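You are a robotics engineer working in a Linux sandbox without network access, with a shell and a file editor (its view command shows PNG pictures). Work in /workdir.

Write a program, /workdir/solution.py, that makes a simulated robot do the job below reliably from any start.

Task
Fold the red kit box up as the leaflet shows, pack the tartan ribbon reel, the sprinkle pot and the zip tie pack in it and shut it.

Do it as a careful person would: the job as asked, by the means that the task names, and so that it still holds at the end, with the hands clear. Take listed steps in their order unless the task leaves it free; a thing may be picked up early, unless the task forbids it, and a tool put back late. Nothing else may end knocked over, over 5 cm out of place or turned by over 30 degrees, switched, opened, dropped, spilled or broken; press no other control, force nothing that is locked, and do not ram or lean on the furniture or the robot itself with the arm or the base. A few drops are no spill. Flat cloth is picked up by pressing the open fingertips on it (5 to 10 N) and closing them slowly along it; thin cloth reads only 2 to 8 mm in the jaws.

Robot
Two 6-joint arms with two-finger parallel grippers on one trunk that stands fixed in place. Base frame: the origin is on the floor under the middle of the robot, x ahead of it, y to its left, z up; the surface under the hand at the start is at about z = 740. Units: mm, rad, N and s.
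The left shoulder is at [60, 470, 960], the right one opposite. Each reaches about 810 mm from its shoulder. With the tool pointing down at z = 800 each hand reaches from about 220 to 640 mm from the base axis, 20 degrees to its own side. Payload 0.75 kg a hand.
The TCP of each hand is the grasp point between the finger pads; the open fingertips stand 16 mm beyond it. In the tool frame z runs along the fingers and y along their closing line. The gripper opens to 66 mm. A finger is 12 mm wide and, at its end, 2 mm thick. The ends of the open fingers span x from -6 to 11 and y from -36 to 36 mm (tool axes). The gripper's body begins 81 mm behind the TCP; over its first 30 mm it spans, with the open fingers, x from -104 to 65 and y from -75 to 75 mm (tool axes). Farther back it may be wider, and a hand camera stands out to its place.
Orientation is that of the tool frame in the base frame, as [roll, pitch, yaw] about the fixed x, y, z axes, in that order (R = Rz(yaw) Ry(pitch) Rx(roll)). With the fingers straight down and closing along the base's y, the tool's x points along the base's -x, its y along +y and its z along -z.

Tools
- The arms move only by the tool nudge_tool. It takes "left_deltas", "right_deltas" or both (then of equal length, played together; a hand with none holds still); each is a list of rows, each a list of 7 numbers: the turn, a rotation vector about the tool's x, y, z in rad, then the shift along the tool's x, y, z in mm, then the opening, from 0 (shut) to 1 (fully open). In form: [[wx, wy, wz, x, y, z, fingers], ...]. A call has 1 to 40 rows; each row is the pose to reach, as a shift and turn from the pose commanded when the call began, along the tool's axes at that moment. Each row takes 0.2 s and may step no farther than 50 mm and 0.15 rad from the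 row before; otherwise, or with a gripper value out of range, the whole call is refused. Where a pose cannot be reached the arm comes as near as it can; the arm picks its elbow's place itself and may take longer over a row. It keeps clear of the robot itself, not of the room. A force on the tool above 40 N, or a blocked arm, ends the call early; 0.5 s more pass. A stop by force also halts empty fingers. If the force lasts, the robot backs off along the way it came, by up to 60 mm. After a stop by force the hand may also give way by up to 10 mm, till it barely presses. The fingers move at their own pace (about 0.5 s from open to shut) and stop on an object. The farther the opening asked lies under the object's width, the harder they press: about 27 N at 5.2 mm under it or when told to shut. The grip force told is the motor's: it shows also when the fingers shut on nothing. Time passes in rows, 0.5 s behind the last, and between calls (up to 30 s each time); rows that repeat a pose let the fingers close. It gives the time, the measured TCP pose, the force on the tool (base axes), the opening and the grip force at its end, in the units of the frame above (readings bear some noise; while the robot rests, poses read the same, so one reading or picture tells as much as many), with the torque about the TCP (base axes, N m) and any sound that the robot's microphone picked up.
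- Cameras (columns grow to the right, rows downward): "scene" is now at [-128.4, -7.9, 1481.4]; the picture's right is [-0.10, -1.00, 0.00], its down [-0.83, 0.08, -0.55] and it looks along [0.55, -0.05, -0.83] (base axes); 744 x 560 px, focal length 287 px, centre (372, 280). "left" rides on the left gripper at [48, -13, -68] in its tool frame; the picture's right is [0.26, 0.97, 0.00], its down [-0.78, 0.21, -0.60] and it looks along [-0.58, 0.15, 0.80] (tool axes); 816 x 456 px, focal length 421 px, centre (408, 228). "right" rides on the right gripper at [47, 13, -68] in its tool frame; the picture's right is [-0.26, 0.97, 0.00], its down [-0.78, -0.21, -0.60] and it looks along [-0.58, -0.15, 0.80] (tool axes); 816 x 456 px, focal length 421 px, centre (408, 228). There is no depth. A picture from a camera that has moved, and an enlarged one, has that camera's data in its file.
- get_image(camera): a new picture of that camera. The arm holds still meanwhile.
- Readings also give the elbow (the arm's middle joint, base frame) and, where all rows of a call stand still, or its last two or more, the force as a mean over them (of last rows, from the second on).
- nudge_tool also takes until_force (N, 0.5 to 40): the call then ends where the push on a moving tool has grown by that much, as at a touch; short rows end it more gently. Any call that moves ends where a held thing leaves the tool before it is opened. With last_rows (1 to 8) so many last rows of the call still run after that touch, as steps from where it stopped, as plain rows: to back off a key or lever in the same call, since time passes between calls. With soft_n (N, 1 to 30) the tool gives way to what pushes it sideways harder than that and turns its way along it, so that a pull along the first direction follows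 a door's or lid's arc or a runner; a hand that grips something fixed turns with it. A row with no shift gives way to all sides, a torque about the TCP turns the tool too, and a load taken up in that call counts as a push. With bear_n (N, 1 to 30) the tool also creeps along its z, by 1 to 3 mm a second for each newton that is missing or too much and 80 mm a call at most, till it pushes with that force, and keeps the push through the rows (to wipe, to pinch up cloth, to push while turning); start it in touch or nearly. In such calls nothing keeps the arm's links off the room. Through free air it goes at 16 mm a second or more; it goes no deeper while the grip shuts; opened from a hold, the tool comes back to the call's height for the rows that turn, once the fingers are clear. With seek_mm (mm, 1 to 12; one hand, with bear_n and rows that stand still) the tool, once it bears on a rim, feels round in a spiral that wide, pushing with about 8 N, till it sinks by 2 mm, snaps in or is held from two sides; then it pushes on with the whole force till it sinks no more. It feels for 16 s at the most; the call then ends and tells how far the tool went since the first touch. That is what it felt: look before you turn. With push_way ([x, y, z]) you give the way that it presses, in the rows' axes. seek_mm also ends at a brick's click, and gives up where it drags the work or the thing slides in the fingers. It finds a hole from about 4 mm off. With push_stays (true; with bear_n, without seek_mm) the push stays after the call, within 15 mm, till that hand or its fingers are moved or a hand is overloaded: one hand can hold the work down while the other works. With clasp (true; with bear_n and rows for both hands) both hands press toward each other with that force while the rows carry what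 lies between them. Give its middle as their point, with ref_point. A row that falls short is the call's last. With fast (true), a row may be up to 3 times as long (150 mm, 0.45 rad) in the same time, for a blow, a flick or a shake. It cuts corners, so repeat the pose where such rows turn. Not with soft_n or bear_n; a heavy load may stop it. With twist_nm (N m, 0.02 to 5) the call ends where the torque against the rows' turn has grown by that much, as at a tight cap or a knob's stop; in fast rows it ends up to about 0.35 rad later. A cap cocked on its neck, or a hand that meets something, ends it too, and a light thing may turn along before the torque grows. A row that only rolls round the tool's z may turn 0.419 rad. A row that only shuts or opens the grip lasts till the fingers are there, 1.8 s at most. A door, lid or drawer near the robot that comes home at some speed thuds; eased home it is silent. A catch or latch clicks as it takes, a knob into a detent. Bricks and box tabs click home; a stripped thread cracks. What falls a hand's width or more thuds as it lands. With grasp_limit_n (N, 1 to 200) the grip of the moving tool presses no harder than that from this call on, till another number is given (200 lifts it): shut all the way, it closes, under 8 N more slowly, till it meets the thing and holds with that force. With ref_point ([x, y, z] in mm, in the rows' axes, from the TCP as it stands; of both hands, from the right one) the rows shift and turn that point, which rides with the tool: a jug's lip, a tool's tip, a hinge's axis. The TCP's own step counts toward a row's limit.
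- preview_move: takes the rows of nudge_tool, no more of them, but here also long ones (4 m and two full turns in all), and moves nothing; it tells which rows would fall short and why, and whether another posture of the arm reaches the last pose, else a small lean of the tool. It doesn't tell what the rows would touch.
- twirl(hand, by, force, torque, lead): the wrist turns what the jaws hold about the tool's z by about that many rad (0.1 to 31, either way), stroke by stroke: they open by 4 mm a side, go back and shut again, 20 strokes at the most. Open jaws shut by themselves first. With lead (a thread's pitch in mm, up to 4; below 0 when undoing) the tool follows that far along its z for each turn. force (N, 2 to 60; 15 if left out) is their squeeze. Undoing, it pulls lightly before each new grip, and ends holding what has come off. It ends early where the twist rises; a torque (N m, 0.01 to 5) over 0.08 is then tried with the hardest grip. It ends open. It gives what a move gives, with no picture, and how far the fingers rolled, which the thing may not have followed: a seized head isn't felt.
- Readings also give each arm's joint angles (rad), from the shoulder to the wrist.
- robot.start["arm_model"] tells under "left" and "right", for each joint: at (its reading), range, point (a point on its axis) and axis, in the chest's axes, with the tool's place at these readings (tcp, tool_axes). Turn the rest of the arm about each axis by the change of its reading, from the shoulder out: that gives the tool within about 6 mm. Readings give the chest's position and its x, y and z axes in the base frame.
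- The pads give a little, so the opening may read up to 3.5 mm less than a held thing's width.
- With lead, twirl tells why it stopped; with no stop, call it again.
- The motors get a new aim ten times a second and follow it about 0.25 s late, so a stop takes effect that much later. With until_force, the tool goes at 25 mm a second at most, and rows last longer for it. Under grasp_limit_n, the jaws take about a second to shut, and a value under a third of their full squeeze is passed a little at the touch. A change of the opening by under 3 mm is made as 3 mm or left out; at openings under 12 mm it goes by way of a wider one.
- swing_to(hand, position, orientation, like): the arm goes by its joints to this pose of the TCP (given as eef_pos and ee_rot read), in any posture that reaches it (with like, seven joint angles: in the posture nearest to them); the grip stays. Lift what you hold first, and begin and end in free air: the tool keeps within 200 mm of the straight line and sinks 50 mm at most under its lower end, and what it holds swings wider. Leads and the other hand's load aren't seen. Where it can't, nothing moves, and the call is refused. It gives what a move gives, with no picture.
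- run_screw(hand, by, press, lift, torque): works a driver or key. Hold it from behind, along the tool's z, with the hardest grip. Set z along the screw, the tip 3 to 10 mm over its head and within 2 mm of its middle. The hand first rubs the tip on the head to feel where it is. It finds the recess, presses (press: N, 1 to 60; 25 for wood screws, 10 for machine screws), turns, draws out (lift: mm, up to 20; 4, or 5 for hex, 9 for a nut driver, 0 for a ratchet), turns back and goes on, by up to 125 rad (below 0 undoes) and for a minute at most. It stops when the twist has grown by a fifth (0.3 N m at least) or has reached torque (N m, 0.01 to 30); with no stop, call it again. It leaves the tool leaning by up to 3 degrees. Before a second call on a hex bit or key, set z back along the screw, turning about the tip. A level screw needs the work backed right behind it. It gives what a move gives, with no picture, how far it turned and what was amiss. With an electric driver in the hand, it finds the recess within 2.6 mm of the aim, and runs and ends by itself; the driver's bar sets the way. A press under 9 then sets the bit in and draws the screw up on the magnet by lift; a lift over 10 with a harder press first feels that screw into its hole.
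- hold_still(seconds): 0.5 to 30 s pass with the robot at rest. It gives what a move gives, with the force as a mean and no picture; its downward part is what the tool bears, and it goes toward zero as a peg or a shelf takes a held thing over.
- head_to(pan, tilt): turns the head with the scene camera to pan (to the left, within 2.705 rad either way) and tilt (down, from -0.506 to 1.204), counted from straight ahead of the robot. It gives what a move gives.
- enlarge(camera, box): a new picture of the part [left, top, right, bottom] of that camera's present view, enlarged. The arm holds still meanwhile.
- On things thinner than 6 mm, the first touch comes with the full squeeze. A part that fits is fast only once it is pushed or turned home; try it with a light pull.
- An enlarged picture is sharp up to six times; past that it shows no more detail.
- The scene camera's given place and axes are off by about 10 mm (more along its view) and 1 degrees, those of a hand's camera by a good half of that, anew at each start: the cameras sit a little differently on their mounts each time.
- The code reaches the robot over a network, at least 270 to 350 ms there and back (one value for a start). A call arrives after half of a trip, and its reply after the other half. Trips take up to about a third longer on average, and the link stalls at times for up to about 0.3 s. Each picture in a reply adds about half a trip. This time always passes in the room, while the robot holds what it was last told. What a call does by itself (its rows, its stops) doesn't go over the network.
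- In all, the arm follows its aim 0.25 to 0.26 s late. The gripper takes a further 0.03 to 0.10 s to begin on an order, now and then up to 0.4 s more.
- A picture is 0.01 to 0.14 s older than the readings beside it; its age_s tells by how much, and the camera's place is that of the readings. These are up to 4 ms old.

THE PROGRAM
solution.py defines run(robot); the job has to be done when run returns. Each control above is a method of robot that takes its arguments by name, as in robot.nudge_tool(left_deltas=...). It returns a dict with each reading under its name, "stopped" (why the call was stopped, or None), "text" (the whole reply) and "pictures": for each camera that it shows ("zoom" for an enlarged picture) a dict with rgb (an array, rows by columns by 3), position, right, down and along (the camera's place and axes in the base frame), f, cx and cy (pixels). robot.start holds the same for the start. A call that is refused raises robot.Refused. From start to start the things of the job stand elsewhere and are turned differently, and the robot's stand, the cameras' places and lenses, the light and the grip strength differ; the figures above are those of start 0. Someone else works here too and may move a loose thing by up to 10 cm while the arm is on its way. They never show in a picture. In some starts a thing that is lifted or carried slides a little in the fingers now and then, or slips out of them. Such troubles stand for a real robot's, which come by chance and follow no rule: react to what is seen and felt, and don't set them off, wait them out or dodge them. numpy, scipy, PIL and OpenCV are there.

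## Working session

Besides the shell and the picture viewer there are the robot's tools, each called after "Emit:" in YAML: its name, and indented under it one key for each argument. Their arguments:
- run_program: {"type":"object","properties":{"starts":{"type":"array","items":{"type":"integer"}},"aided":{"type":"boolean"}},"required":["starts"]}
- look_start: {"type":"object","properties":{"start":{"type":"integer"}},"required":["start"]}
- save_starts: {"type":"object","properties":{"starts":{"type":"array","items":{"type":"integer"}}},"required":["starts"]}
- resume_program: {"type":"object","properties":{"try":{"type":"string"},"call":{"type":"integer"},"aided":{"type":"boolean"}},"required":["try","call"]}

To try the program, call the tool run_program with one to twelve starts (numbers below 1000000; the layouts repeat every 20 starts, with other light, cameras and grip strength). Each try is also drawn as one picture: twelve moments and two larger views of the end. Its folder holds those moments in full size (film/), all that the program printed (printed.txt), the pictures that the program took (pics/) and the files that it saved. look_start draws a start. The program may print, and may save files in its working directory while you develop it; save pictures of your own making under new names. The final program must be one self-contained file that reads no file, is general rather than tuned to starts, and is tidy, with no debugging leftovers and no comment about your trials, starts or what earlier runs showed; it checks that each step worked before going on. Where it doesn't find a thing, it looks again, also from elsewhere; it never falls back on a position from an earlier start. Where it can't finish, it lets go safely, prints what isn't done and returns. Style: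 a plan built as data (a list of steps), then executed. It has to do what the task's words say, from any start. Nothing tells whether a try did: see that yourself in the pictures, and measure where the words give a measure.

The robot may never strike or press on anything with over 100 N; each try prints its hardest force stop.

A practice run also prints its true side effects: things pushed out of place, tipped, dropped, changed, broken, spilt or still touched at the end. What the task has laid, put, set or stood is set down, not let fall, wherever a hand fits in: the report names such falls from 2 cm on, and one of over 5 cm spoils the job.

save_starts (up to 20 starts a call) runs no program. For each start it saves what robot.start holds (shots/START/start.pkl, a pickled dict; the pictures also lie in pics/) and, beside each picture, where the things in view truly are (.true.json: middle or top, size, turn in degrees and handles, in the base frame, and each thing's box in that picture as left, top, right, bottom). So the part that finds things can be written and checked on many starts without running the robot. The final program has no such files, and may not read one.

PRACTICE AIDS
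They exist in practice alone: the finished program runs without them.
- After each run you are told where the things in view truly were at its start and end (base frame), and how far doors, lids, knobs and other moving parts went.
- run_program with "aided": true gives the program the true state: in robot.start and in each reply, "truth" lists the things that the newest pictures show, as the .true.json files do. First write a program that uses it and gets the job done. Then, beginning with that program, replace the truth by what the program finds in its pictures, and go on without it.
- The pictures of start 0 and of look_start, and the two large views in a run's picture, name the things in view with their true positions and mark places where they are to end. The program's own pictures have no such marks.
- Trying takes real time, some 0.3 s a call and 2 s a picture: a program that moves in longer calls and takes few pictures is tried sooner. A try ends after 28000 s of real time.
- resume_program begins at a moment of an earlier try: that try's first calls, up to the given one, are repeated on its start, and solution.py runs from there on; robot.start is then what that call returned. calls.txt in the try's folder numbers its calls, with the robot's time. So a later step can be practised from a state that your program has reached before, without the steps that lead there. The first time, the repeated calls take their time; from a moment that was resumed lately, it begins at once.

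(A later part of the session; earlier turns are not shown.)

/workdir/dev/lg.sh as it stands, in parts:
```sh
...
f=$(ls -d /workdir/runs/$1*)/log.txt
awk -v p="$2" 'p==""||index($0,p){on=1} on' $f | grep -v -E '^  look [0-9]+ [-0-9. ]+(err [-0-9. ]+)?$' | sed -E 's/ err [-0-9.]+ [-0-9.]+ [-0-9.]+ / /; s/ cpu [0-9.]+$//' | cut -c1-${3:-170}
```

Emit:
run_program:
  starts: [188,88,168,148,108,68,48,28]
  aided: true

```text
start 188: the program ran to its end; ended at 796 s after 309 calls; force stops 1, the hardest at 45 N; side effects: kit box is still touched; picture: runs/161_start188/film.png
truly, at the start (base frame, mm): red kit box middle [327.0, -245.0, 741.0], turned -177.0 degrees; tartan ribbon reel middle [508.0, 108.0, 756.0], turned 100.0 degrees; red kit box inside top [328.0, -247.0, 743.0], turned -177.0 degrees; sprinkle pot middle [424.0, 93.0, 757.0], turned 100.0 degrees; zip tie pack middle [340.0, 78.0, 754.0], turned 100.0 degrees; trims tray middle [419.0, 92.0, 746.0], turned 100.0 degrees; red kit box inner wall middle [317.0, -61.0, 741.0], turned to 0.0 degrees (shut 90.0, open 0.0); red kit box wall top middle [319.0, -89.0, 741.0], turned to -0.0 degrees (shut 90.0, open 0.0); towel middle [430.0, 283.0, 761.0], its own corners [[564.0, 297.0, 742.0], [491.0, 345.0, 741.0], [295.0, 219.0, 763.0], [421.0, 298.0, 783.0]], 21% lying open; red kit box front wall middle [321.0, -118.0, 741.0], turned to -0.0 degrees (shut 90.0, open 0.0); red kit box left side middle [449.0, -238.0, 741.0], turned to 0.0 degrees (shut 90.0, open 0.0); red kit box back wall middle [334.0, -372.0, 741.0], turned to -0.0 degrees (shut 90.0, open 0.0); red kit box left front ear middle [442.0, -111.0, 741.0], turned to -0.0 degrees (shut 90.0, open 0.0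); red kit box left back ear middle [456.0, -365.0, 741.0], turned to 0.0 degrees (shut 90.0, open 0.0); leaflet middle [652.0, -277.0, 873.0], turned -84.0 degrees; red kit box right side middle [205.0, -252.0, 741.0], turned to 0.0 degrees (shut 90.0, open 0.0)
truly, at the end (base frame, mm): red kit box middle [316.0, -134.0, 741.0], turned -177.0 degrees; tartan ribbon reel middle [509.0, 109.0, 756.0], turned 99.0 degrees; red kit box inside top [317.0, -135.0, 743.0], turned -177.0 degrees; sprinkle pot middle [425.0, 95.0, 757.0], turned 99.0 degrees; zip tie pack middle [341.0, 81.0, 754.0], turned 99.0 degrees; red kit box wall top middle [312.0, -35.0, 792.0], turned to 91.2 degrees (shut 90.0, open 0.0); red kit box right back ear middle [253.0, -236.0, 767.0], turned to 88.6 degrees (shut 90.0, open 0.0); red kit box back wall middle [322.0, -261.0, 742.0], turned to 0.0 degrees (shut 90.0, open 0.0); red kit box front wall middle [312.0, -32.0, 767.0], turned to 89.5 degrees (shut 90.0, open 0.0); red kit box inner wall middle [312.0, -39.0, 767.0], turned to 88.0 degrees (shut 90.0, open 0.0); red kit box left back ear middle [388.0, -227.0, 766.0], turned to 93.1 degrees (shut 90.0, open 0.0); red kit box right front ear middle [245.0, -39.0, 767.0], turned to 89.6 degrees (shut 90.0, open 0.0); red kit box right side middle [220.0, -138.0, 767.0], turned to 90.3 degrees (shut 90.0, open 0.0); red kit box left side middle [412.0, -129.0, 767.0], turned to 91.5 degrees (shut 90.0, open 0.0); red kit box lid middle [328.0, -383.0, 742.0], turned to -0.0 degrees (shut 90.0, open 0.0); trims tray middle [420.0, 96.0, 746.0], turned 99.0 degrees
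truly, parts that move: red kit box inner wall turns from 90 (shut) to 0 (open) degrees: 0 at the start, 0 to 100.5 on the way, 88 at the end; red kit box wall top turns from 90 (shut) to 0 (open) degrees: -0 at the start, -0.1 to 97.7 on the way, 91.2 at the end; red kit box front wall turns from 90 (shut) to 0 (open) degrees: -0 at the start, -0 to 90.7 on the way, 89.5 at the end; red kit box left side turns from 90 (shut) to 0 (open) degrees: 0 at the start, 0 to 162.5 on the way, 91.5 at the end; red kit box back wall turns from 90 (shut) to 0 (open) degrees: -0 at the start, -0.1 to 0.5 on the way, 0 at the end; red kit box left front ear turns from 90 (shut) to 0 (open) degrees: -0 at the start, -78.8 to 155.5 on the way, 89.6 at the end; red kit box left back ear turns from 90 (shut) to 0 (open) degrees: 0 at the start, -78.8 to 155.6 on the way, 93.1 at the end; red kit box right side turns from 90 (shut) to 0 (open) degrees: 0 at the start, 0 to 153.7 on the way, 90.3 at the end
Trying to fold the right side: a hand was blocked.
Trying to fold the left front ear: the hands find no postures for it.

start 88: the program ran to its end; ended at 716 s after 279 calls; force stops 0; side effects: kit box is still touched; picture: runs/161_start88/film.png
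truly, at the start (base frame, mm): red kit box middle [327.0, -245.0, 741.0], turned -177.0 degrees; tartan ribbon reel middle [508.0, 108.0, 756.0], turned 100.0 degrees; red kit box inside top [328.0, -247.0, 743.0], turned -177.0 degrees; sprinkle pot middle [424.0, 93.0, 757.0], turned 100.0 degrees; zip tie pack middle [340.0, 78.0, 754.0], turned 100.0 degrees; red kit box left side middle [449.0, -238.0, 741.0], turned to 0.0 degrees (shut 90.0, open 0.0); red kit box front wall middle [321.0, -118.0, 741.0], turned to -0.0 degrees (shut 90.0, open 0.0); red kit box left front ear middle [442.0, -111.0, 741.0], turned to -0.0 degrees (shut 90.0, open 0.0); red kit box wall top middle [319.0, -89.0, 741.0], turned to -0.0 degrees (shut 90.0, open 0.0); red kit box inner wall middle [317.0, -61.0, 741.0], turned to 0.0 degrees (shut 90.0, open 0.0); red kit box back wall middle [334.0, -372.0, 741.0], turned to -0.0 degrees (shut 90.0, open 0.0); red kit box right side middle [205.0, -252.0, 741.0], turned to 0.0 degrees (shut 90.0, open 0.0); trims tray middle [419.0, 92.0, 746.0], turned 100.0 degrees; red kit box left back ear middle [456.0, -365.0, 741.0], turned to 0.0 degrees (shut 90.0, open 0.0); leaflet middle [652.0, -277.0, 873.0], turned -84.0 degrees; red kit box right back ear middle [213.0, -378.0, 741.0], turned to 0.0 degrees (shut 90.0, open 0.0)
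truly, at the end (base frame, mm): red kit box middle [317.0, -135.0, 741.0], turned -177.0 degrees; tartan ribbon reel middle [510.0, 110.0, 756.0], turned 99.0 degrees; red kit box inside top [317.0, -137.0, 743.0], turned -177.0 degrees; sprinkle pot middle [425.0, 97.0, 757.0], turned 99.0 degrees; zip tie pack middle [341.0, 83.0, 754.0], turned 99.0 degrees; red kit box right back ear middle [254.0, -238.0, 767.0], turned to 88.4 degrees (shut 90.0, open 0.0); red kit box back wall middle [323.0, -262.0, 741.0], turned to 0.0 degrees (shut 90.0, open 0.0); red kit box left back ear middle [390.0, -228.0, 767.0], turned to 92.9 degrees (shut 90.0, open 0.0); red kit box right side middle [220.0, -141.0, 767.0], turned to 90.2 degrees (shut 90.0, open 0.0); red kit box left side middle [413.0, -130.0, 767.0], turned to 90.2 degrees (shut 90.0, open 0.0); red kit box inner wall middle [312.0, -41.0, 767.0], turned to 89.2 degrees (shut 90.0, open 0.0); red kit box wall top middle [311.0, -37.0, 793.0], turned to 90.0 degrees (shut 90.0, open 0.0); red kit box front wall middle [311.0, -34.0, 767.0], turned to 89.4 degrees (shut 90.0, open 0.0); red kit box right front ear middle [244.0, -41.0, 767.0], turned to 89.6 degrees (shut 90.0, open 0.0); red kit box lid middle [330.0, -384.0, 741.0], turned to -0.0 degrees (shut 90.0, open 0.0); red kit box right lid wing middle [218.0, -394.0, 742.0], turned to 0.1 degrees (shut 90.0, open 0.0)
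truly, parts that move: red kit box left side turns from 90 (shut) to 0 (open) degrees: 0 at the start, 0 to 162.5 on the way, 90.2 at the end; red kit box front wall turns from 90 (shut) to 0 (open) degrees: -0 at the start, -0 to 90.4 on the way, 89.4 at the end; red kit box left front ear turns from 90 (shut) to 0 (open) degrees: -0 at the start, -78.8 to 142.8 on the way, 89.6 at the end; red kit box wall top turns from 90 (shut) to 0 (open) degrees: -0 at the start, -0.1 to 97.1 on the way, 90 at the end; red kit box inner wall turns from 90 (shut) to 0 (open) degrees: 0 at the start, -1.4 to 103 on the way, 89.2 at the end; red kit box back wall turns from 90 (shut) to 0 (open) degrees: -0 at the start, -0.2 to 0.2 on the way, 0 at the end; red kit box right side turns from 90 (shut) to 0 (open) degrees: 0 at the start, 0 to 153.8 on the way, 90.2 at the end; red kit box left back ear turns from 90 (shut) to 0 (open) degrees: 0 at the start, -78.8 to 156.4 on the way, 92.9 at the end

start 168: the program ran to its end; ended at 709 s after 268 calls; force stops 0; side effects: kit box is still touched; picture: runs/161_start168/film.png
truly, at the start (base frame, mm): red kit box middle [328.0, -245.0, 741.0], turned -177.0 degrees; tartan ribbon reel middle [508.0, 108.0, 756.0], turned 100.0 degrees; red kit box inside top [328.0, -247.0, 743.0], turned -177.0 degrees; sprinkle pot middle [424.0, 93.0, 757.0], turned 100.0 degrees; zip tie pack middle [340.0, 78.0, 754.0], turned 100.0 degrees; red kit box left side middle [450.0, -238.0, 741.0], turned to 0.0 degrees (shut 90.0, open 0.0); red kit box left back ear middle [456.0, -365.0, 741.0], turned to 0.0 degrees (shut 90.0, open 0.0); trims tray middle [419.0, 92.0, 746.0], turned 100.0 degrees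; red kit box back wall middle [335.0, -372.0, 741.0], turned to -0.0 degrees (shut 90.0, open 0.0); red kit box inner wall middle [317.0, -61.0, 741.0], turned to 0.0 degrees (shut 90.0, open 0.0); leaflet middle [652.0, -277.0, 873.0], turned -84.0 degrees; red kit box wall top middle [319.0, -89.0, 741.0], turned to -0.0 degrees (shut 90.0, open 0.0); red kit box left front ear middle [442.0, -111.0, 741.0], turned to -0.0 degrees (shut 90.0, open 0.0); red kit box front wall middle [321.0, -118.0, 741.0], turned to -0.0 degrees (shut 90.0, open 0.0); red kit box right side middle [206.0, -252.0, 741.0], turned to 0.0 degrees (shut 90.0, open 0.0); red kit box right back ear middle [213.0, -378.0, 741.0], turned to 0.0 degrees (shut 90.0, open 0.0)
truly, at the end (base frame, mm): red kit box middle [349.0, -147.0, 741.0], turned 175.0 degrees; tartan ribbon reel middle [507.0, 108.0, 756.0], turned 100.0 degrees; red kit box inside top [349.0, -149.0, 743.0], turned 175.0 degrees; sprinkle pot middle [424.0, 93.0, 757.0], turned 100.0 degrees; zip tie pack middle [340.0, 78.0, 754.0], turned 100.0 degrees; red kit box right back ear middle [273.0, -240.0, 767.0], turned to 89.4 degrees (shut 90.0, open 0.0); red kit box back wall middle [338.0, -274.0, 742.0], turned to 0.0 degrees (shut 90.0, open 0.0); red kit box left back ear middle [408.0, -249.0, 766.0], turned to 93.3 degrees (shut 90.0, open 0.0); red kit box right side middle [253.0, -139.0, 767.0], turned to 90.1 degrees (shut 90.0, open 0.0); red kit box left side middle [444.0, -155.0, 767.0], turned to 91.5 degrees (shut 90.0, open 0.0); red kit box inner wall middle [357.0, -53.0, 767.0], turned to 85.0 degrees (shut 90.0, open 0.0); red kit box wall top middle [357.0, -49.0, 792.0], turned to 94.2 degrees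 (shut 90.0, open 0.0); red kit box front wall middle [357.0, -46.0, 767.0], turned to 89.5 degrees (shut 90.0, open 0.0); red kit box right front ear middle [290.0, -44.0, 767.0], turned to 89.6 degrees (shut 90.0, open 0.0); red kit box lid middle [328.0, -396.0, 742.0], turned to -0.0 degrees (shut 90.0, open 0.0); red kit box left front ear middle [423.0, -55.0, 766.0], turned to 89.6 degrees (shut 90.0, open 0.0)
truly, parts that move: red kit box left side turns from 90 (shut) to 0 (open) degrees: 0 at the start, 0 to 162.7 on the way, 91.5 at the end; red kit box left back ear turns from 90 (shut) to 0 (open) degrees: 0 at the start, -78.8 to 156.7 on the way, 93.3 at the end; red kit box back wall turns from 90 (shut) to 0 (open) degrees: -0 at the start, -0.1 to -0 on the way, 0 at the end; red kit box inner wall turns from 90 (shut) to 0 (open) degrees: 0 at the start, 0 to 104 on the way, 85 at the end; red kit box wall top turns from 90 (shut) to 0 (open) degrees: -0 at the start, -0.1 to 97 on the way, 94.2 at the end; red kit box left front ear turns from 90 (shut) to 0 (open) degrees: -0 at the start, -78.8 to 155 on the way, 89.6 at the end; red kit box front wall turns from 90 (shut) to 0 (open) degrees: -0 at the start, -0 to 90.8 on the way, 89.5 at the end; red kit box right side turns from 90 (shut) to 0 (open) degrees: 0 at the start, 0 to 152.4 on the way, 90.1 at the end
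Trying to fold the left front ear: the hands find no postures for it.

start 148: the program ran to its end; ended at 1142 s after 419 calls; force stops 1, the hardest at 40 N; side effects: none; picture: runs/161_start148/film.png
truly, at the start (base frame, mm): red kit box middle [327.0, -245.0, 741.0], turned -177.0 degrees; tartan ribbon reel middle [508.0, 108.0, 756.0], turned 100.0 degrees; red kit box inside top [328.0, -247.0, 743.0], turned -177.0 degrees; sprinkle pot middle [424.0, 93.0, 757.0], turned 100.0 degrees; zip tie pack middle [340.0, 78.0, 754.0], turned 100.0 degrees; red kit box left side middle [449.0, -238.0, 741.0], turned to 0.0 degrees (shut 90.0, open 0.0); trims tray middle [419.0, 92.0, 746.0], turned 100.0 degrees; red kit box back wall middle [334.0, -372.0, 741.0], turned to -0.0 degrees (shut 90.0, open 0.0); red kit box front wall middle [321.0, -118.0, 741.0], turned to -0.0 degrees (shut 90.0, open 0.0); red kit box right side middle [205.0, -252.0, 741.0], turned to 0.0 degrees (shut 90.0, open 0.0); red kit box inner wall middle [317.0, -61.0, 741.0], turned to 0.0 degrees (shut 90.0, open 0.0); red kit box wall top middle [319.0, -89.0, 741.0], turned to -0.0 degrees (shut 90.0, open 0.0); red kit box left back ear middle [456.0, -365.0, 741.0], turned to 0.0 degrees (shut 90.0, open 0.0); red kit box left front ear middle [442.0, -111.0, 741.0], turned to -0.0 degrees (shut 90.0, open 0.0); red kit box right back ear middle [213.0, -378.0, 741.0], turned to 0.0 degrees (shut 90.0, open 0.0); leaflet middle [652.0, -277.0, 873.0], turned -84.0 degrees
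truly, at the end (base frame, mm): red kit box middle [362.0, -116.0, 742.0], turned 173.0 degrees; tartan ribbon reel middle [511.0, 112.0, 756.0], turned 97.0 degrees; red kit box inside top [361.0, -118.0, 743.0], turned 173.0 degrees; sprinkle pot middle [426.0, 100.0, 757.0], turned 98.0 degrees; zip tie pack middle [342.0, 88.0, 754.0], turned 97.0 degrees; red kit box lid flap middle [315.0, -480.0, 742.0], turned to 0.0 degrees (shut 90.0, open 0.0); red kit box lid middle [330.0, -363.0, 741.0], turned to 0.0 degrees (shut 90.0, open 0.0); towel middle [430.0, 283.0, 761.0], its own corners [[564.0, 297.0, 742.0], [491.0, 345.0, 741.0], [295.0, 219.0, 763.0], [421.0, 298.0, 783.0]], 21% lying open; red kit box left lid wing middle [441.0, -381.0, 742.0], turned to 0.1 degrees (shut 90.0, open 0.0); red kit box right lid wing middle [218.0, -352.0, 742.0], turned to 0.0 degrees (shut 90.0, open 0.0); red t-shirt middle [474.0, -853.0, 772.0], its own corners (two of the hem, then the upper outer ends) [[470.0, -774.0, 741.0], [478.0, -846.0, 741.0], [376.0, -902.0, 741.0], [551.0, -798.0, 741.0]], the middle of its top edge [451.0, -937.0, 745.0], 21% lying open; red kit box back wall middle [345.0, -242.0, 741.0], turned to -0.0 degrees (shut 90.0, open 0.0); red kit box left back ear middle [416.0, -220.0, 766.0], turned to 93.5 degrees (shut 90.0, open 0.0); red kit box right back ear middle [283.0, -205.0, 766.0], turned to 89.8 degrees (shut 90.0, open 0.0)
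truly, parts that move: red kit box left side turns from 90 (shut) to 0 (open) degrees: 0 at the start, 0 to 162.7 on the way, 91.8 at the end; red kit box back wall turns from 90 (shut) to 0 (open) degrees: -0 at the start, -0.1 to 0.2 on the way, -0 at the end; red kit box front wall turns from 90 (shut) to 0 (open) degrees: -0 at the start, -0 to 90.5 on the way, 52 at the end; red kit box right side turns from 90 (shut) to 0 (open) degrees: 0 at the start, 0 to 155.7 on the way, 91.8 at the end; red kit box inner wall turns from 90 (shut) to 0 (open) degrees: 0 at the start, 0 to 130.3 on the way, 78.3 at the end; red kit box wall top turns from 90 (shut) to 0 (open) degrees: -0 at the start, -0.1 to 97.2 on the way, 37 at the end; red kit box left back ear turns from 90 (shut) to 0 (open) degrees: 0 at the start, -78.8 to 157.8 on the way, 93.5 at the end; red kit box left front ear turns from 90 (shut) to 0 (open) degrees: -0 at the start, -78.8 to 141.6 on the way, 88.6 at the end
Trying to tuck the inner wall in: a hand was blocked.
Trying to tuck the inner wall in: the inner wall does not come home.
Trying to tuck the inner wall in: the inner wall does not come home.
Trying to tuck the inner wall in: the inner wall does not come home.
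Trying to tuck the inner wall in: the inner wall does not come home.
NOT DONE tuck the inner wall in

start 108: the program ran to its end; ended at 745 s after 279 calls; force stops 0; side effects: kit box is still touched; picture: runs/161_start108/film.png
truly, at the start (base frame, mm): red kit box middle [327.0, -245.0, 741.0], turned -177.0 degrees; tartan ribbon reel middle [508.0, 108.0, 756.0], turned 100.0 degrees; red kit box inside top [328.0, -247.0, 743.0], turned -177.0 degrees; sprinkle pot middle [424.0, 93.0, 757.0], turned 100.0 degrees; zip tie pack middle [340.0, 78.0, 754.0], turned 100.0 degrees; trims tray middle [419.0, 92.0, 746.0], turned 100.0 degrees; red kit box back wall middle [334.0, -372.0, 741.0], turned to -0.0 degrees (shut 90.0, open 0.0); red kit box left back ear middle [456.0, -365.0, 741.0], turned to 0.0 degrees (shut 90.0, open 0.0); red kit box inner wall middle [317.0, -61.0, 741.0], turned to 0.0 degrees (shut 90.0, open 0.0); red kit box left side middle [449.0, -238.0, 741.0], turned to 0.0 degrees (shut 90.0, open 0.0); red kit box wall top middle [319.0, -89.0, 741.0], turned to -0.0 degrees (shut 90.0, open 0.0); towel middle [430.0, 283.0, 761.0], its own corners [[564.0, 297.0, 742.0], [491.0, 345.0, 741.0], [295.0, 219.0, 763.0], [421.0, 298.0, 783.0]], 21% lying open; leaflet middle [652.0, -277.0, 873.0], turned -84.0 degrees; red kit box front wall middle [321.0, -118.0, 741.0], turned to -0.0 degrees (shut 90.0, open 0.0); red kit box lid middle [341.0, -494.0, 741.0], turned to 0.0 degrees (shut 90.0, open 0.0); red kit box left lid wing middle [453.0, -491.0, 741.0], turned to 0.0 degrees (shut 90.0, open 0.0)
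truly, at the end (base frame, mm): red kit box middle [348.0, -147.0, 741.0], turned 175.0 degrees; tartan ribbon reel middle [508.0, 107.0, 756.0], turned 100.0 degrees; red kit box inside top [348.0, -149.0, 743.0], turned 175.0 degrees; sprinkle pot middle [424.0, 92.0, 757.0], turned 100.0 degrees; zip tie pack middle [340.0, 77.0, 754.0], turned 100.0 degrees; red kit box right back ear middle [272.0, -239.0, 767.0], turned to 90.0 degrees (shut 90.0, open 0.0); red kit box back wall middle [337.0, -274.0, 741.0], turned to 0.0 degrees (shut 90.0, open 0.0); red kit box left back ear middle [407.0, -249.0, 767.0], turned to 93.8 degrees (shut 90.0, open 0.0); red kit box right side middle [252.0, -139.0, 767.0], turned to 90.3 degrees (shut 90.0, open 0.0); red kit box left side middle [444.0, -155.0, 767.0], turned to 90.3 degrees (shut 90.0, open 0.0); red kit box inner wall middle [356.0, -53.0, 768.0], turned to 94.5 degrees (shut 90.0, open 0.0); red kit box wall top middle [356.0, -49.0, 793.0], turned to 84.7 degrees (shut 90.0, open 0.0); red kit box front wall middle [356.0, -46.0, 767.0], turned to 89.5 degrees (shut 90.0, open 0.0); red kit box right front ear middle [289.0, -43.0, 767.0], turned to 89.6 degrees (shut 90.0, open 0.0); red kit box lid middle [327.0, -396.0, 741.0], turned to -0.0 degrees (shut 90.0, open 0.0); red kit box right lid wing middle [215.0, -390.0, 742.0], turned to 0.1 degrees (shut 90.0, open 0.0)
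truly, parts that move: red kit box back wall turns from 90 (shut) to 0 (open) degrees: -0 at the start, -0.3 to 0.1 on the way, 0 at the end; red kit box left back ear turns from 90 (shut) to 0 (open) degrees: 0 at the start, -77.8 to 160.1 on the way, 93.8 at the end; red kit box inner wall turns from 90 (shut) to 0 (open) degrees: 0 at the start, 0 to 103.4 on the way, 94.5 at the end; red kit box left side turns from 90 (shut) to 0 (open) degrees: 0 at the start, 0 to 162.1 on the way, 90.3 at the end; red kit box wall top turns from 90 (shut) to 0 (open) degrees: -0 at the start, -0.1 to 97.1 on the way, 84.7 at the end; red kit box front wall turns from 90 (shut) to 0 (open) degrees: -0 at the start, -0 to 90.5 on the way, 89.5 at the end; red kit box lid turns from 90 (shut) to 0 (open) degrees: 0 at the start, 0 to 0.3 on the way, -0 at the end; red kit box left lid wing turns from 90 (shut) to 0 (open) degrees: 0 at the start, 0 to 0.1 on the way, 0.1 at the end

start 68: the program ran to its end; ended at 734 s after 281 calls; force stops 0; side effects: kit box is still touched; picture: runs/161_start68/film.png
truly, at the start (base frame, mm): red kit box middle [328.0, -245.0, 741.0], turned -177.0 degrees; tartan ribbon reel middle [508.0, 108.0, 756.0], turned 100.0 degrees; red kit box inside top [328.0, -247.0, 743.0], turned -177.0 degrees; sprinkle pot middle [424.0, 93.0, 757.0], turned 100.0 degrees; zip tie pack middle [340.0, 78.0, 754.0], turned 100.0 degrees; red kit box left side middle [450.0, -238.0, 741.0], turned to 0.0 degrees (shut 90.0, open 0.0); red kit box left back ear middle [456.0, -365.0, 741.0], turned to 0.0 degrees (shut 90.0, open 0.0); red kit box back wall middle [335.0, -372.0, 741.0], turned to -0.0 degrees (shut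 90.0, open 0.0); leaflet middle [652.0, -277.0, 873.0], turned -84.0 degrees; red kit box left front ear middle [442.0, -111.0, 741.0], turned to -0.0 degrees (shut 90.0, open 0.0); trims tray middle [419.0, 92.0, 746.0], turned 100.0 degrees; red kit box front wall middle [321.0, -118.0, 741.0], turned to -0.0 degrees (shut 90.0, open 0.0); red kit box right side middle [206.0, -252.0, 741.0], turned to 0.0 degrees (shut 90.0, open 0.0); red kit box wall top middle [319.0, -89.0, 741.0], turned to -0.0 degrees (shut 90.0, open 0.0); red kit box left lid wing middle [453.0, -491.0, 741.0], turned to 0.0 degrees (shut 90.0, open 0.0); red kit box right back ear middle [213.0, -378.0, 741.0], turned to 0.0 degrees (shut 90.0, open 0.0)
truly, at the end (base frame, mm): red kit box middle [376.0, -123.0, 741.0], turned 179.0 degrees; tartan ribbon reel middle [510.0, 112.0, 756.0], turned 98.0 degrees; red kit box inside top [376.0, -125.0, 743.0], turned 179.0 degrees; sprinkle pot middle [426.0, 99.0, 757.0], turned 98.0 degrees; zip tie pack middle [368.0, 101.0, 754.0], turned 98.0 degrees; red kit box wall top middle [377.0, -25.0, 793.0], turned to 87.6 degrees (shut 90.0, open 0.0); red kit box right back ear middle [307.0, -221.0, 767.0], turned to 89.7 degrees (shut 90.0, open 0.0); red kit box back wall middle [374.0, -251.0, 742.0], turned to 0.0 degrees (shut 90.0, open 0.0); red kit box inner wall middle [377.0, -29.0, 768.0], turned to 91.6 degrees (shut 90.0, open 0.0); red kit box front wall middle [377.0, -22.0, 767.0], turned to 89.4 degrees (shut 90.0, open 0.0); red kit box left back ear middle [443.0, -221.0, 767.0], turned to 92.5 degrees (shut 90.0, open 0.0); red kit box left front ear middle [444.0, -26.0, 767.0], turned to 89.6 degrees (shut 90.0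, open 0.0); red kit box right front ear middle [310.0, -24.0, 767.0], turned to 89.6 degrees (shut 90.0, open 0.0); red kit box right side middle [279.0, -122.0, 767.0], turned to 90.2 degrees (shut 90.0, open 0.0); red kit box left side middle [472.0, -124.0, 767.0], turned to 90.3 degrees (shut 90.0, open 0.0); trims tray middle [421.0, 99.0, 746.0], turned 98.0 degrees
truly, parts that move: red kit box left side turns from 90 (shut) to 0 (open) degrees: 0 at the start, 0 to 162.7 on the way, 90.3 at the end; red kit box left back ear turns from 90 (shut) to 0 (open) degrees: 0 at the start, -78.8 to 155.7 on the way, 92.5 at the end; red kit box back wall turns from 90 (shut) to 0 (open) degrees: -0 at the start, -0.1 to -0 on the way, 0 at the end; red kit box left front ear turns from 90 (shut) to 0 (open) degrees: -0 at the start, -78.8 to 139.6 on the way, 89.6 at the end; red kit box front wall turns from 90 (shut) to 0 (open) degrees: -0 at the start, -0 to 90.6 on the way, 89.4 at the end; red kit box right side turns from 90 (shut) to 0 (open) degrees: 0 at the start, 0 to 152.4 on the way, 90.2 at the end; red kit box wall top turns from 90 (shut) to 0 (open) degrees: -0 at the start, -0.1 to 97 on the way, 87.6 at the end; red kit box left lid wing turns from 90 (shut) to 0 (open) degrees: 0 at the start, 0 to 0.1 on the way, 0.1 at the end
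Trying to tuck the inner wall in: the hands find no postures for it.

start 48: the program ran to its end; ended at 786 s after 287 calls; force stops 0; side effects: kit box is still touched; picture: runs/161_start48/film.png
truly, at the start (base frame, mm): red kit box middle [328.0, -245.0, 741.0], turned -177.0 degrees; tartan ribbon reel middle [508.0, 108.0, 756.0], turned 100.0 degrees; red kit box inside top [328.0, -247.0, 743.0], turned -177.0 degrees; sprinkle pot middle [424.0, 93.0, 757.0], turned 100.0 degrees; zip tie pack middle [340.0, 78.0, 754.0], turned 100.0 degrees; trims tray middle [419.0, 92.0, 746.0], turned 100.0 degrees; red kit box back wall middle [335.0, -372.0, 741.0], turned to -0.0 degrees (shut 90.0, open 0.0); red kit box left side middle [450.0, -238.0, 741.0], turned to 0.0 degrees (shut 90.0, open 0.0); red kit box inner wall middle [317.0, -61.0, 741.0], turned to 0.0 degrees (shut 90.0, open 0.0); red kit box left back ear middle [456.0, -365.0, 741.0], turned to 0.0 degrees (shut 90.0, open 0.0); towel middle [430.0, 283.0, 761.0], its own corners [[564.0, 298.0, 742.0], [491.0, 345.0, 741.0], [295.0, 219.0, 763.0], [420.0, 298.0, 783.0]], 21% lying open; red kit box wall top middle [319.0, -89.0, 741.0], turned to -0.0 degrees (shut 90.0, open 0.0); red kit box right side middle [206.0, -252.0, 741.0], turned to 0.0 degrees (shut 90.0, open 0.0); red kit box front wall middle [321.0, -118.0, 741.0], turned to -0.0 degrees (shut 90.0, open 0.0); red kit box right back ear middle [213.0, -378.0, 741.0], turned to 0.0 degrees (shut 90.0, open 0.0); red kit box left front ear middle [442.0, -111.0, 741.0], turned to -0.0 degrees (shut 90.0, open 0.0)
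truly, at the end (base frame, mm): red kit box middle [318.0, -134.0, 741.0], turned -177.0 degrees; red kit box inside top [318.0, -135.0, 743.0], turned -177.0 degrees; sprinkle pot middle [425.0, 95.0, 757.0], turned 100.0 degrees; zip tie pack middle [341.0, 81.0, 754.0], turned 99.0 degrees; red kit box wall top middle [312.0, -35.0, 793.0], turned to 90.3 degrees (shut 90.0, open 0.0); red kit box right back ear middle [256.0, -236.0, 767.0], turned to 90.1 degrees (shut 90.0, open 0.0); red kit box back wall middle [325.0, -261.0, 741.0], turned to -0.0 degrees (shut 90.0, open 0.0); red kit box front wall middle [312.0, -32.0, 767.0], turned to 89.4 degrees (shut 90.0, open 0.0); red kit box inner wall middle [313.0, -39.0, 767.0], turned to 88.9 degrees (shut 90.0, open 0.0); red kit box left back ear middle [391.0, -226.0, 766.0], turned to 94.0 degrees (shut 90.0, open 0.0); red kit box right front ear middle [245.0, -39.0, 767.0], turned to 89.6 degrees (shut 90.0, open 0.0); red kit box right side middle [222.0, -139.0, 767.0], turned to 90.4 degrees (shut 90.0, open 0.0); red kit box left side middle [414.0, -128.0, 767.0], turned to 91.5 degrees (shut 90.0, open 0.0); red kit box lid middle [333.0, -383.0, 741.0], turned to -0.0 degrees (shut 90.0, open 0.0); trims tray middle [421.0, 96.0, 746.0], turned 99.0 degrees; red kit box right lid wing middle [221.0, -393.0, 742.0], turned to 0.1 degrees (shut 90.0, open 0.0)
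truly, parts that move: red kit box back wall turns from 90 (shut) to 0 (open) degrees: -0 at the start, -0.1 to -0 on the way, -0 at the end; red kit box left side turns from 90 (shut) to 0 (open) degrees: 0 at the start, 0 to 162.6 on the way, 91.5 at the end; red kit box inner wall turns from 90 (shut) to 0 (open) degrees: 0 at the start, 0 to 108.5 on the way, 88.9 at the end; red kit box left back ear turns from 90 (shut) to 0 (open) degrees: 0 at the start, -78.8 to 162.1 on the way, 94 at the end; red kit box wall top turns from 90 (shut) to 0 (open) degrees: -0 at the start, -0.1 to 98.3 on the way, 90.3 at the end; red kit box right side turns from 90 (shut) to 0 (open) degrees: 0 at the start, 0 to 155.1 on the way, 90.4 at the end; red kit box front wall turns from 90 (shut) to 0 (open) degrees: -0 at the start, -0 to 90.5 on the way, 89.4 at the end; red kit box right back ear turns from 90 (shut) to 0 (open) degrees: 0 at the start, -55.9 to 105.9 on the way, 90.1 at the end
Trying to fold the left front ear: the hands find no postures for it.

start 28: the program ran to its end; ended at 841 s after 320 calls; force stops 0; side effects: kit box is still touched; picture: runs/161_start28/film.png
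truly, at the start (base frame, mm): red kit box middle [327.0, -245.0, 741.0], turned -177.0 degrees; tartan ribbon reel middle [508.0, 108.0, 756.0], turned 100.0 degrees; red kit box inside top [328.0, -247.0, 743.0], turned -177.0 degrees; sprinkle pot middle [424.0, 93.0, 757.0], turned 100.0 degrees; zip tie pack middle [340.0, 78.0, 754.0], turned 100.0 degrees; trims tray middle [419.0, 92.0, 746.0], turned 100.0 degrees; red kit box left side middle [449.0, -238.0, 741.0], turned to 0.0 degrees (shut 90.0, open 0.0); red kit box inner wall middle [317.0, -61.0, 741.0], turned to 0.0 degrees (shut 90.0, open 0.0); red kit box front wall middle [321.0, -118.0, 741.0], turned to -0.0 degrees (shut 90.0, open 0.0); red kit box left front ear middle [442.0, -111.0, 741.0], turned to -0.0 degrees (shut 90.0, open 0.0); towel middle [430.0, 283.0, 761.0], its own corners [[564.0, 297.0, 742.0], [491.0, 345.0, 741.0], [295.0, 219.0, 763.0], [421.0, 298.0, 783.0]], 21% lying open; red kit box wall top middle [319.0, -89.0, 741.0], turned to -0.0 degrees (shut 90.0, open 0.0); red kit box back wall middle [334.0, -372.0, 741.0], turned to -0.0 degrees (shut 90.0, open 0.0); red kit box left back ear middle [456.0, -365.0, 741.0], turned to 0.0 degrees (shut 90.0, open 0.0); leaflet middle [652.0, -277.0, 873.0], turned -84.0 degrees; red kit box right side middle [205.0, -252.0, 741.0], turned to 0.0 degrees (shut 90.0, open 0.0)
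truly, at the end (base frame, mm): red kit box middle [345.0, -136.0, 741.0], turned 173.0 degrees; tartan ribbon reel middle [509.0, 109.0, 756.0], turned 100.0 degrees; red kit box inside top [344.0, -137.0, 743.0], turned 173.0 degrees; sprinkle pot middle [425.0, 95.0, 757.0], turned 100.0 degrees; zip tie pack middle [341.0, 81.0, 754.0], turned 100.0 degrees; red kit box right back ear middle [265.0, -225.0, 767.0], turned to 89.2 degrees (shut 90.0, open 0.0); red kit box back wall middle [328.0, -262.0, 741.0], turned to 0.0 degrees (shut 90.0, open 0.0); red kit box left back ear middle [399.0, -239.0, 766.0], turned to 95.2 degrees (shut 90.0, open 0.0); red kit box right side middle [249.0, -123.0, 767.0], turned to 90.4 degrees (shut 90.0, open 0.0); red kit box left side middle [440.0, -148.0, 767.0], turned to 91.5 degrees (shut 90.0, open 0.0); red kit box inner wall middle [357.0, -42.0, 768.0], turned to 97.6 degrees (shut 90.0, open 0.0); red kit box wall top middle [357.0, -38.0, 793.0], turned to 81.6 degrees (shut 90.0, open 0.0); red kit box front wall middle [358.0, -35.0, 767.0], turned to 89.5 degrees (shut 90.0, open 0.0); red kit box right front ear middle [291.0, -30.0, 767.0], turned to 89.6 degrees (shut 90.0, open 0.0); red kit box left front ear middle [423.0, -47.0, 766.0], turned to 89.6 degrees (shut 90.0, open 0.0); red kit box lid middle [313.0, -383.0, 741.0], turned to -0.0 degrees (shut 90.0, open 0.0)
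truly, parts that move: red kit box left side turns from 90 (shut) to 0 (open) degrees: 0 at the start, 0 to 162.7 on the way, 91.5 at the end; red kit box inner wall turns from 90 (shut) to 0 (open) degrees: 0 at the start, 0 to 106.3 on the way, 97.6 at the end; red kit box front wall turns from 90 (shut) to 0 (open) degrees: -0 at the start, -0 to 90.6 on the way, 89.5 at the end; red kit box left front ear turns from 90 (shut) to 0 (open) degrees: -0 at the start, -78.8 to 154.4 on the way, 89.6 at the end; red kit box wall top turns from 90 (shut) to 0 (open) degrees: -0 at the start, -0.1 to 97.5 on the way, 81.6 at the end; red kit box back wall turns from 90 (shut) to 0 (open) degrees: -0 at the start, -0.2 to -0 on the way, 0 at the end; red kit box left back ear turns from 90 (shut) to 0 (open) degrees: 0 at the start, -78.8 to 158 on the way, 95.2 at the end; red kit box right side turns from 90 (shut) to 0 (open) degrees: 0 at the start, 0 to 153.7 on the way, 90.4 at the end
Trying to fold the left back ear: the hands find no postures for it.
Trying to fold the left front ear: the hands find no postures for it.
```

```bash
cd /workdir; for s in 188 88 168 148 108 68 48 28; do echo "== $s"; awk '/RAISE THE FRONT/{on=1} on' runs/161_start$s/log.txt | grep -E "try|plan|slide|fw[=?]|!!" | sed -E 's/ cpu.*//; s/ err [-0-9. ]+ / /; s/ (l|r)[bf]e\?[0-9/]+//g; s/ \[.*//' | cut -c1-110 | head -14; done
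```

```text
== 188
RAISE THE FRONT WALL try 0 call 241 t 631
  slide 241 372 -248 170.7 -> 350 -246 180.0
  slide 251 364 -245 175.7 -> 350 -246 180.0
  plan 261 l 6.7 (20,12,1,4.5,34) r 0.6 (20,30)
  look 274 355 -244 178.8 fw=32/32 wt=16/11
TUCK THE INNER WALL IN try 0 call 274 t 711
  slide 274 355 -244 178.8 -> 315 -138 178.8
  plan 285 l 5.4 20 r 1.2 (20,65)
  look 309 316 -137 182.1 fw=88/90 wt?84/91 iw?96/88
== 88
RAISE THE FRONT WALL try 0 call 211 t 543
  slide 211 355 -247 171.7 -> 350 -246 180.0
  plan 225 l 6.1 (20,12,1,4.5,34) r 0.6 (20,30)
  look 242 355 -245 179.3 fw=32/33 wt=14/12
TUCK THE INNER WALL IN try 0 call 242 t 622
  slide 242 355 -245 179.3 -> 315 -138 179.3
  plan 253 l 4.9 20 r 1.2 (20,65)
  look 277 316 -137 182.7 fw?90/89 wt?84/90 iw?96/89
  look 279 316 -138 182.7 fw=87/89 wt?84/90 iw?96/89
== 168
RAISE THE FRONT WALL try 0 call 217 t 570
  plan 217 l 6.8 (20,12,1,4.5,34) r 1.0 (20,30)
  look 231 358 -236 172.0 fw=32/33 wt=17/10 iw=0/7
TUCK THE INNER WALL IN try 0 call 231 t 616
  slide 231 358 -236 172.0 -> 345 -150 172.0
  plan 242 l 7.2 20 r 1.5 (20,65)
  look 266 347 -151 174.9 fw?90/90 wt?84/94 iw?96/85
  look 268 347 -149 174.7 fw=88/90 wt?84/94 iw?96/85
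== 148
RAISE THE FRONT WALL try 0 call 207 t 544
  slide 207 371 -248 169.9 -> 350 -246 180.0
  plan 219 l 6.6 (20,12,1,4.5,34) r 0.6 (20,30)
  look 236 357 -243 178.5 fw=31/32 wt=16/14
TUCK THE INNER WALL IN try 0 call 236 t 628
  slide 236 357 -243 178.5 -> 315 -138 178.5
  plan 247 l 5.6 20 r 1.2 (20,65)
  !! 258 Trying to tuck the inner wall in: a hand was blocked.
  look 269 316 -139 182.9 fw=86/90 wt?16/70 iw?0/108
TUCK THE INNER WALL IN try 1 call 269 t 710
  plan 269 l 5.1 20 r 1.2 (20,65)
  !! 295 Trying to tuck the inner wall in: the inner wall does not come home.
  look 302 316 -138 183.4 fw=54/51 wt?50/48 iw?60/72
TUCK THE INNER WALL IN try 2 call 302 t 805
== 108
RAISE THE FRONT WALL try 0 call 228 t 604
  plan 228 l 5.8 (53,12,1,4.5,34) r 1.6 (45,30)
  look 246 357 -247 172.4 fw=31/32 wt=17/14
TUCK THE INNER WALL IN try 0 call 246 t 663
  slide 246 357 -247 172.4 -> 345 -150 172.4
  plan 257 l 7.2 20 r 1.2 (20,65)
  look 277 346 -148 174.7 fw?90/90 wt?84/85 iw?96/94
  look 279 346 -148 174.7 fw=90/90 wt?84/85 iw?96/94
== 68
RAISE THE FRONT WALL try 0 call 205 t 528
  slide 205 372 -245 169.9 -> 350 -246 180.0
  plan 215 l 6.8 (20,12,-1,4.5,34) r 0.7 (20,30)
  look 228 363 -244 175.6 fw=31/31 wt=18/16
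TUCK THE INNER WALL IN try 0 call 228 t 598
  slide 228 363 -244 175.6 -> 360 -138 175.6
  slide 239 360 -139 178.1 -> 345 -138 178.1
  !! 246 Trying to tuck the inner wall in: the hands find no postures for it.
  look 251 346 -139 179.1 fw=29/29 wt?18/15 iw?0/1
TUCK THE INNER WALL IN try 1 call 251 t 655
  slide 251 346 -139 179.1 -> 375 -126 179.1
  look 259 375 -126 178.2 fw?29/35
  plan 260 l 9.4 20 r 0.5 (20,65)
  look 281 375 -126 178.9 fw=88/89 wt?84/88 iw?96/92
== 48
RAISE THE FRONT WALL try 0 call 210 t 577
  slide 210 372 -247 171.0 -> 350 -246 180.0
  plan 222 l 6.2 (20,12,1,4.5,34) r 0.6 (20,30)
  look 239 358 -243 178.5 fw=32/32 wt=16/14
TUCK THE INNER WALL IN try 0 call 239 t 662
  slide 239 358 -243 178.5 -> 315 -138 178.5
  plan 250 l 4.9 20 r 1.2 (20,65)
  look 287 317 -135 182.7 fw=84/89 wt?84/90 iw?96/89
== 28
RAISE THE FRONT WALL try 0 call 242 t 633
  plan 242 l 6.7 (53,12,1,4.5,34) r 1.4 (45,30)
  look 260 357 -248 172.5 fw=33/34 wt=15/13
TUCK THE INNER WALL IN try 0 call 260 t 693
  slide 260 357 -248 172.5 -> 345 -150 172.5
  slide 271 346 -150 175.2 -> 345 -138 170.0
  plan 284 l 6.2 20 r 1.3 (20,65)
  look 318 343 -138 172.0 fw?90/90 wt?84/82 iw?96/98
  look 320 343 -138 172.0 fw=88/90 wt?84/82 iw?96/98
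```

```bash
cd /workdir; awk '/TUCK THE INNER WALL IN try 0/{on=1} /TUCK THE INNER WALL IN try 2/{on=0} on' runs/161_start148/detail.txt | cut -c1-200 | head -70
```

```text
TUCK THE INNER WALL IN try 0 call 236 t 628
  slide 236 357 -243 178.5 -> 315 -138 178.5 ['r(0,30)']
237 nudg t633 | r6 at 16 31 29 short -1 -0 0 push 0 0 0 F 1 1 -7 gap 60 grip 0.1
238 nudg t638 | l18 at 48 -722 246 short 0 -0 -1 push 0 0 0 F -10 0 1 gap 62 grip 0.1
239 nudg t644 | r30 at -5 32 53 short 0 -1 1 push 0 0 0 F 8 6 2 gap 0 grip 25.4
  look 240 357 -244 178.5 err -2.0 -1.9 -0.3 
241 nudg t646 | r2 at -6 31 23 short 1 -1 0 push 0 0 0 F -0 -2 4 gap 0 grip 25.7
242 nudg t648 | r6 at -5 33 3 short 0 -2 1 push 0 0 -11 F -4 -3 20 gap 0 grip 26.0
243 nudg t651 | r10 at 36 -65 3 short 4 -8 1 push 0 0 -11 F 2 14 18 gap 0 grip 25.5
  look 244 316 -144 182.7 err -1.4 -0.8 -0.4 
245 nudg t653 | r1 at -2 26 3 short 2 -8 1 push 0 0 -11 F 4 13 17 gap 0 grip 26.1
  look 246 314 -138 182.9 err -1.5 -1.2 -0.4 
247 nudg t656 | r6 at -4 35 29 short -0 -2 0 push 0 0 0 F 2 1 -7 gap 0 grip 26.2
  plan 247 l 5.6 20 r 1.2 (20,65) cpu 3.0
248 nudg t660 | r17 at 17 61 55 short 1 -0 -0 push 0 0 0 F -7 -7 -4 gap 60 grip 0.1
  look 249 314 -138 182.9 err -1.5 -1.2 -0.4 
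250 nudg t662 | r2 at 18 61 23 short 0 -1 0 push 0 0 0 F -2 -3 4 gap 60 grip 0.1
251 nudg t664 | r7 at 19 63 3 short -0 -3 1 push 0 0 -15 F -1 -2 20 gap 60 grip 0.0
  look 252 314 -138 182.9 err -1.6 -0.9 -0.3 
253 nudg t669 | l15 at 18 -205 81 short 2 -1 -1 push 0 0 0 F 5 -8 3 gap 0 grip 25.9 | r0 at 19 63 3 short -0 -3 1 push 0 0 -15 F -1 -1 18 gap 60 grip 0.0
254 nudg t678 | l40 at 19 -90 57 short 1 4 -48 push 0 0 -1 F 3 -9 9 gap 32 grip 2.1 | r0 at 19 64 3 short -1 -3 1 push 0 0 -15 F -1 -1 19 gap 60 grip 0.0
255 nudg t682 | l18 at 19 -86 12 short 1 -1 -3 push 0 0 -1 F 3 -6 5 gap 37 grip 1.4 | r0 at 19 64 3 short -0 -3 1 push 0 0 -15 F -1 -2 20 gap 60 grip 0.5
256 nudg t684 | l0 at 20 -86 10 short 0 -1 -1 push 0 0 -1 F 3 -6 4 gap 37 grip 0.9 | r2 at 19 64 3 short -1 -3 1 push 0 0 -7 F 2 2 14 gap 60 grip 0.1
257 nudg t685 | l2 at 20 -90 5 short -0 -2 1 push 0 0 0 F -8 26 -7 gap 26 grip 7.2 | r0 at 19 62 3 short -1 -2 1 push 0 0 -7 F -0 -3 12 gap 60 grip 0.0
   # 258 a hand was blocked stopped in row 4 (right hand): the force on the tool passed its limit at 40 N (the readings are from after the stop); the commanded pose is now the measured one [('l', [20.
  !! 258 Trying to tuck the inner wall in: a hand was blocked.
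259 nudg t690 | l9 at 21 -103 48 short -2 2 2 push 0 0 0 F -5 12 -6 gap 65 grip 0.0
260 nudg t693 | r9 at 23 72 46 short -1 -1 2 push 0 0 0 F -6 -6 -6 gap 66 grip 0.0
261 nudg t697 | l17 at -43 -615 245 short -2 -1 -0 push 0 0 0 F -7 1 -0 gap 65 grip 0.1
262 swin t698 | l0 at -42 -617 245 short -3 0 -0 push 0 0 0 F -0 1 -1 gap 65 grip 0.1
263 nudg t699 | l1 at -42 -617 245 short -3 1 -1 push 0 0 0 F -1 0 -3 gap 65 grip 0.1
264 swin t700 | l0 at -42 -617 245 short -3 1 -1 push 0 0 0 F -1 0 -1 gap 65 grip 0.1
265 nudg t707 | r27 at 9 421 244 short -1 1 1 push 0 0 0 F -1 -1 -7 gap 66 grip 0.0
266 swin t708 | r0 at 9 422 245 short -1 -0 -1 push 0 0 0 F 0 -0 -6 gap 66 grip 0.1
267 nudg t709 | r1 at 8 423 246 short -0 -0 -2 push 0 0 0 F -0 -1 -6 gap 66 grip 0.1
268 swin t710 | r0 at 8 423 246 short 0 -1 -2 push 0 0 0 F -0 -0 -4 gap 66 grip 0.1
  look 269 316 -139 182.9 err -0.2 -2.7 -0.4 fw=86/90 wt?16/70 iw?0/108
TUCK THE INNER WALL IN try 1 call 269 t 710
  plan 269 l 5.1 20 r 1.2 (20,65) cpu 0.4
270 nudg t718 | r27 at 19 61 54 short -0 -0 1 push 0 0 0 F -4 -1 5 gap 60 grip 0.0
  look 271 318 -143 183.0 err 1.8 -6.1 -0.4 wt?16/70 iw?0/108
272 nudg t720 | r2 at 20 57 23 short -0 -0 -0 push 0 0 0 F -2 -2 3 gap 60 grip 0.1
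273 nudg t722 | r7 at 20 61 3 short -2 -1 1 push 0 0 -15 F -2 -3 16 gap 60 grip 0.1
  look 274 318 -143 183.0 err 1.8 -6.3 -0.4 wt?16/70 iw?0/108
275 nudg t728 | l17 at 22 -144 95 short -2 2 0 push 0 0 0 F 4 -9 4 gap 52 grip 0.0 | r0 at 20 61 3 short -2 -1 1 push 0 0 -15 F -0 -2 17 gap 60 grip 0.0
276 nudg t736 | l38 at 21 -90 5 short -1 3 4 push 0 0 -1 F 8 -22 4 gap 37 grip 0.0 | r0 at 20 61 3 short -2 -1 1 push 0 0 -15 F -0 -1 18 gap 60 grip 0.1
277 nudg t737 | l0 at 21 -89 5 short -1 3 4 push 0 0 -1 F 7 -21 4 gap 37 grip 0.0 | r2 at 20 61 3 short -2 -1 1 push 0 0 -7 F 3 0 14 gap 60 grip 0.0
278 nudg t739 | l2 at 21 -92 4 short -1 -1 2 push 0 0 0 F -10 26 -2 gap 27 grip 13.3 | r0 at 20 62 3 short -1 -2 1 push 0 0 -7 F 1 -0 11 gap 60 grip 0.2
279 nudg t742 | l13 at 24 -97 3 short -4 -1 -2 push 0 0 -17 F 7 -16 19 gap 22 grip 29.4 | r0 at 21 61 3 short -3 -0 1 push 0 0 -7 F 1 -3 10 gap 60 grip 0.1
280 nudg t745 | l10 at 24 -97 3 short -4 -1 -2 push 0 0 -10 F 6 -10 14 gap 23 grip 7.6 | r0 at 21 61 3 short -2 -0 1 push 0 0 -7 F 3 -3 12 gap 60 grip 0.1
281 nudg t748 | l9 at 24 -97 3 short -4 -1 -2 push 0 0 -10 F -2 9 19 gap 22 grip 32.4 | r0 at 21 61 3 short -2 -0 1 push 0 0 -7 F 2 -2 10 gap 60 grip 0.1
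282 nudg t750 | l9 at 24 -97 3 short -4 -1 -2 push 0 0 -10 F 7 -15 15 gap 23 grip 7.9 | r0 at 21 61 3 short -2 -0 1 push 0 0 -7 F 1 -2 12 gap 60 grip 0.0
283 nudg t753 | l9 at 24 -97 3 short -4 -1 -2 push 0 0 -10 F -2 9 18 gap 23 grip 4.4 | r0 at 21 61 3 short -2 -0 1 push 0 0 -7 F 2 -2 13 gap 60 grip 0.0
284 nudg t756 | l13 at 24 -97 3 short -4 -1 -2 push 0 0 -17 F 8 -16 19 gap 22 grip 30.1 | r0 at 21 61 3 short -2 -0 1 push 0 0 -7 F 1 -3 10 gap 60 grip 0.0
285 nudg t759 | l10 at 23 -97 3 short -3 -1 -2 push 0 0 -10 F 7 -16 15 gap 22 grip 8.0 | r0 at 21 61 3 short -2 -0 1 push 0 0 -7 F 1 -2 10 gap 60 grip 0.1
286 nudg t762 | l9 at 23 -97 3 short -3 -1 -2 push 0 0 -10 F -1 4 17 gap 22 grip 32.3 | r0 at 21 61 3 short -2 -0 1 push 0 0 -7 F 1 -2 11 gap 60 grip 0.0
287 nudg t765 | l9 at 23 -97 3 short -3 -1 -2 push 0 0 -10 F -1 2 18 gap 22 grip 8.0 | r0 at 20 61 3 short -2 -1 1 push 0 0 -7 F 1 -3 12 gap 60 grip 0.1
288 nudg t768 | l9 at 23 -97 3 short -3 -1 -2 push 0 0 -10 F -0 4 19 gap 22 grip 3.7 | r0 at 20 61 3 short -2 -1 1 push 0 0 -7 F 0 -1 12 gap 60 grip 0.0
289 nudg t771 | l13 at 23 -97 3 short -3 -1 -2 push 0 0 -17 F 7 -18 21 gap 22 grip 30.7 | r0 at 20 61 3 short -2 -1 1 push 0 0 -7 F 0 -3 10 gap 60 grip 0.0
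290 nudg t774 | l10 at 23 -97 3 short -3 -1 -2 push 0 0 -10 F 4 -9 15 gap 22 grip 7.9 | r0 at 20 61 3 short -2 -1 1 push 0 0 -7 F 1 -3 10 gap 60 grip 0.1
291 nudg t776 | l9 at 23 -97 3 short -3 -1 -2 push 0 0 -10 F 1 1 16 gap 22 grip 31.4 | r0 at 20 61 3 short -2 -1 1 push 0 0 -7 F 1 -3 12 gap 60 grip 0.0
292 nudg t779 | l9 at 23 -97 3 short -3 -1 -2 push 0 0 -10 F 6 -12 15 gap 22 grip 7.6 | r0 at 20 61 3 short -2 -1 1 push 0 0 -7 F 0 -2 12 gap 60 grip 0.2
293 nudg t782 | l9 at 23 -97 3 short -3 -1 -2 push 0 0 -10 F 1 0 17 gap 22 grip 3.9 | r0 at 20 61 3 short -2 -1 1 push 0 0 -7 F 1 -2 12 gap 60 grip 0.1
294 nudg t785 | l9 at 22 -97 10 short -2 -1 -0 push 0 0 0 F 1 -2 -5 gap 60 grip 0.2 | r0 at 20 61 3 short -2 -1 1 push 0 0 -7 F 0 -2 13 gap 60 grip 0.1
295 nudg t787 | l6 at 21 -97 75 short -1 -1 1 push 0 0 0 F 1 -1 -7 gap 60 grip 0.0 | r0 at 20 61 3 short -2 -1 1 push 0 0 -7 F 1 -1 12 gap 60 grip 0.1
  !! 295 Trying to tuck the inner wall in: the inner wall does not come home.
296 nudg t789 | l9 at 20 -97 119 short 1 0 2 push 0 0 0 F 0 -1 -7 gap 66 grip 0.0 | r0 at 20 61 3 short -2 -1 1 push 0 0 -7 F 1 -2 13 gap 60 grip 0.0
297 nudg t792 | r10 at 24 71 47 short -1 -1 0 push 0 0 0 F -7 -6 -5 gap 66 grip 0.1
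298 nudg t797 | l19 at -43 -623 244 short 0 2 0 push 0 0 0 F -10 1 3 gap 66 grip 0.0
299 swin t798 | l0 at -43 -624 244 short -0 2 0 push 0 0 0 F -7 -0 1 gap 66 grip 0.0
```

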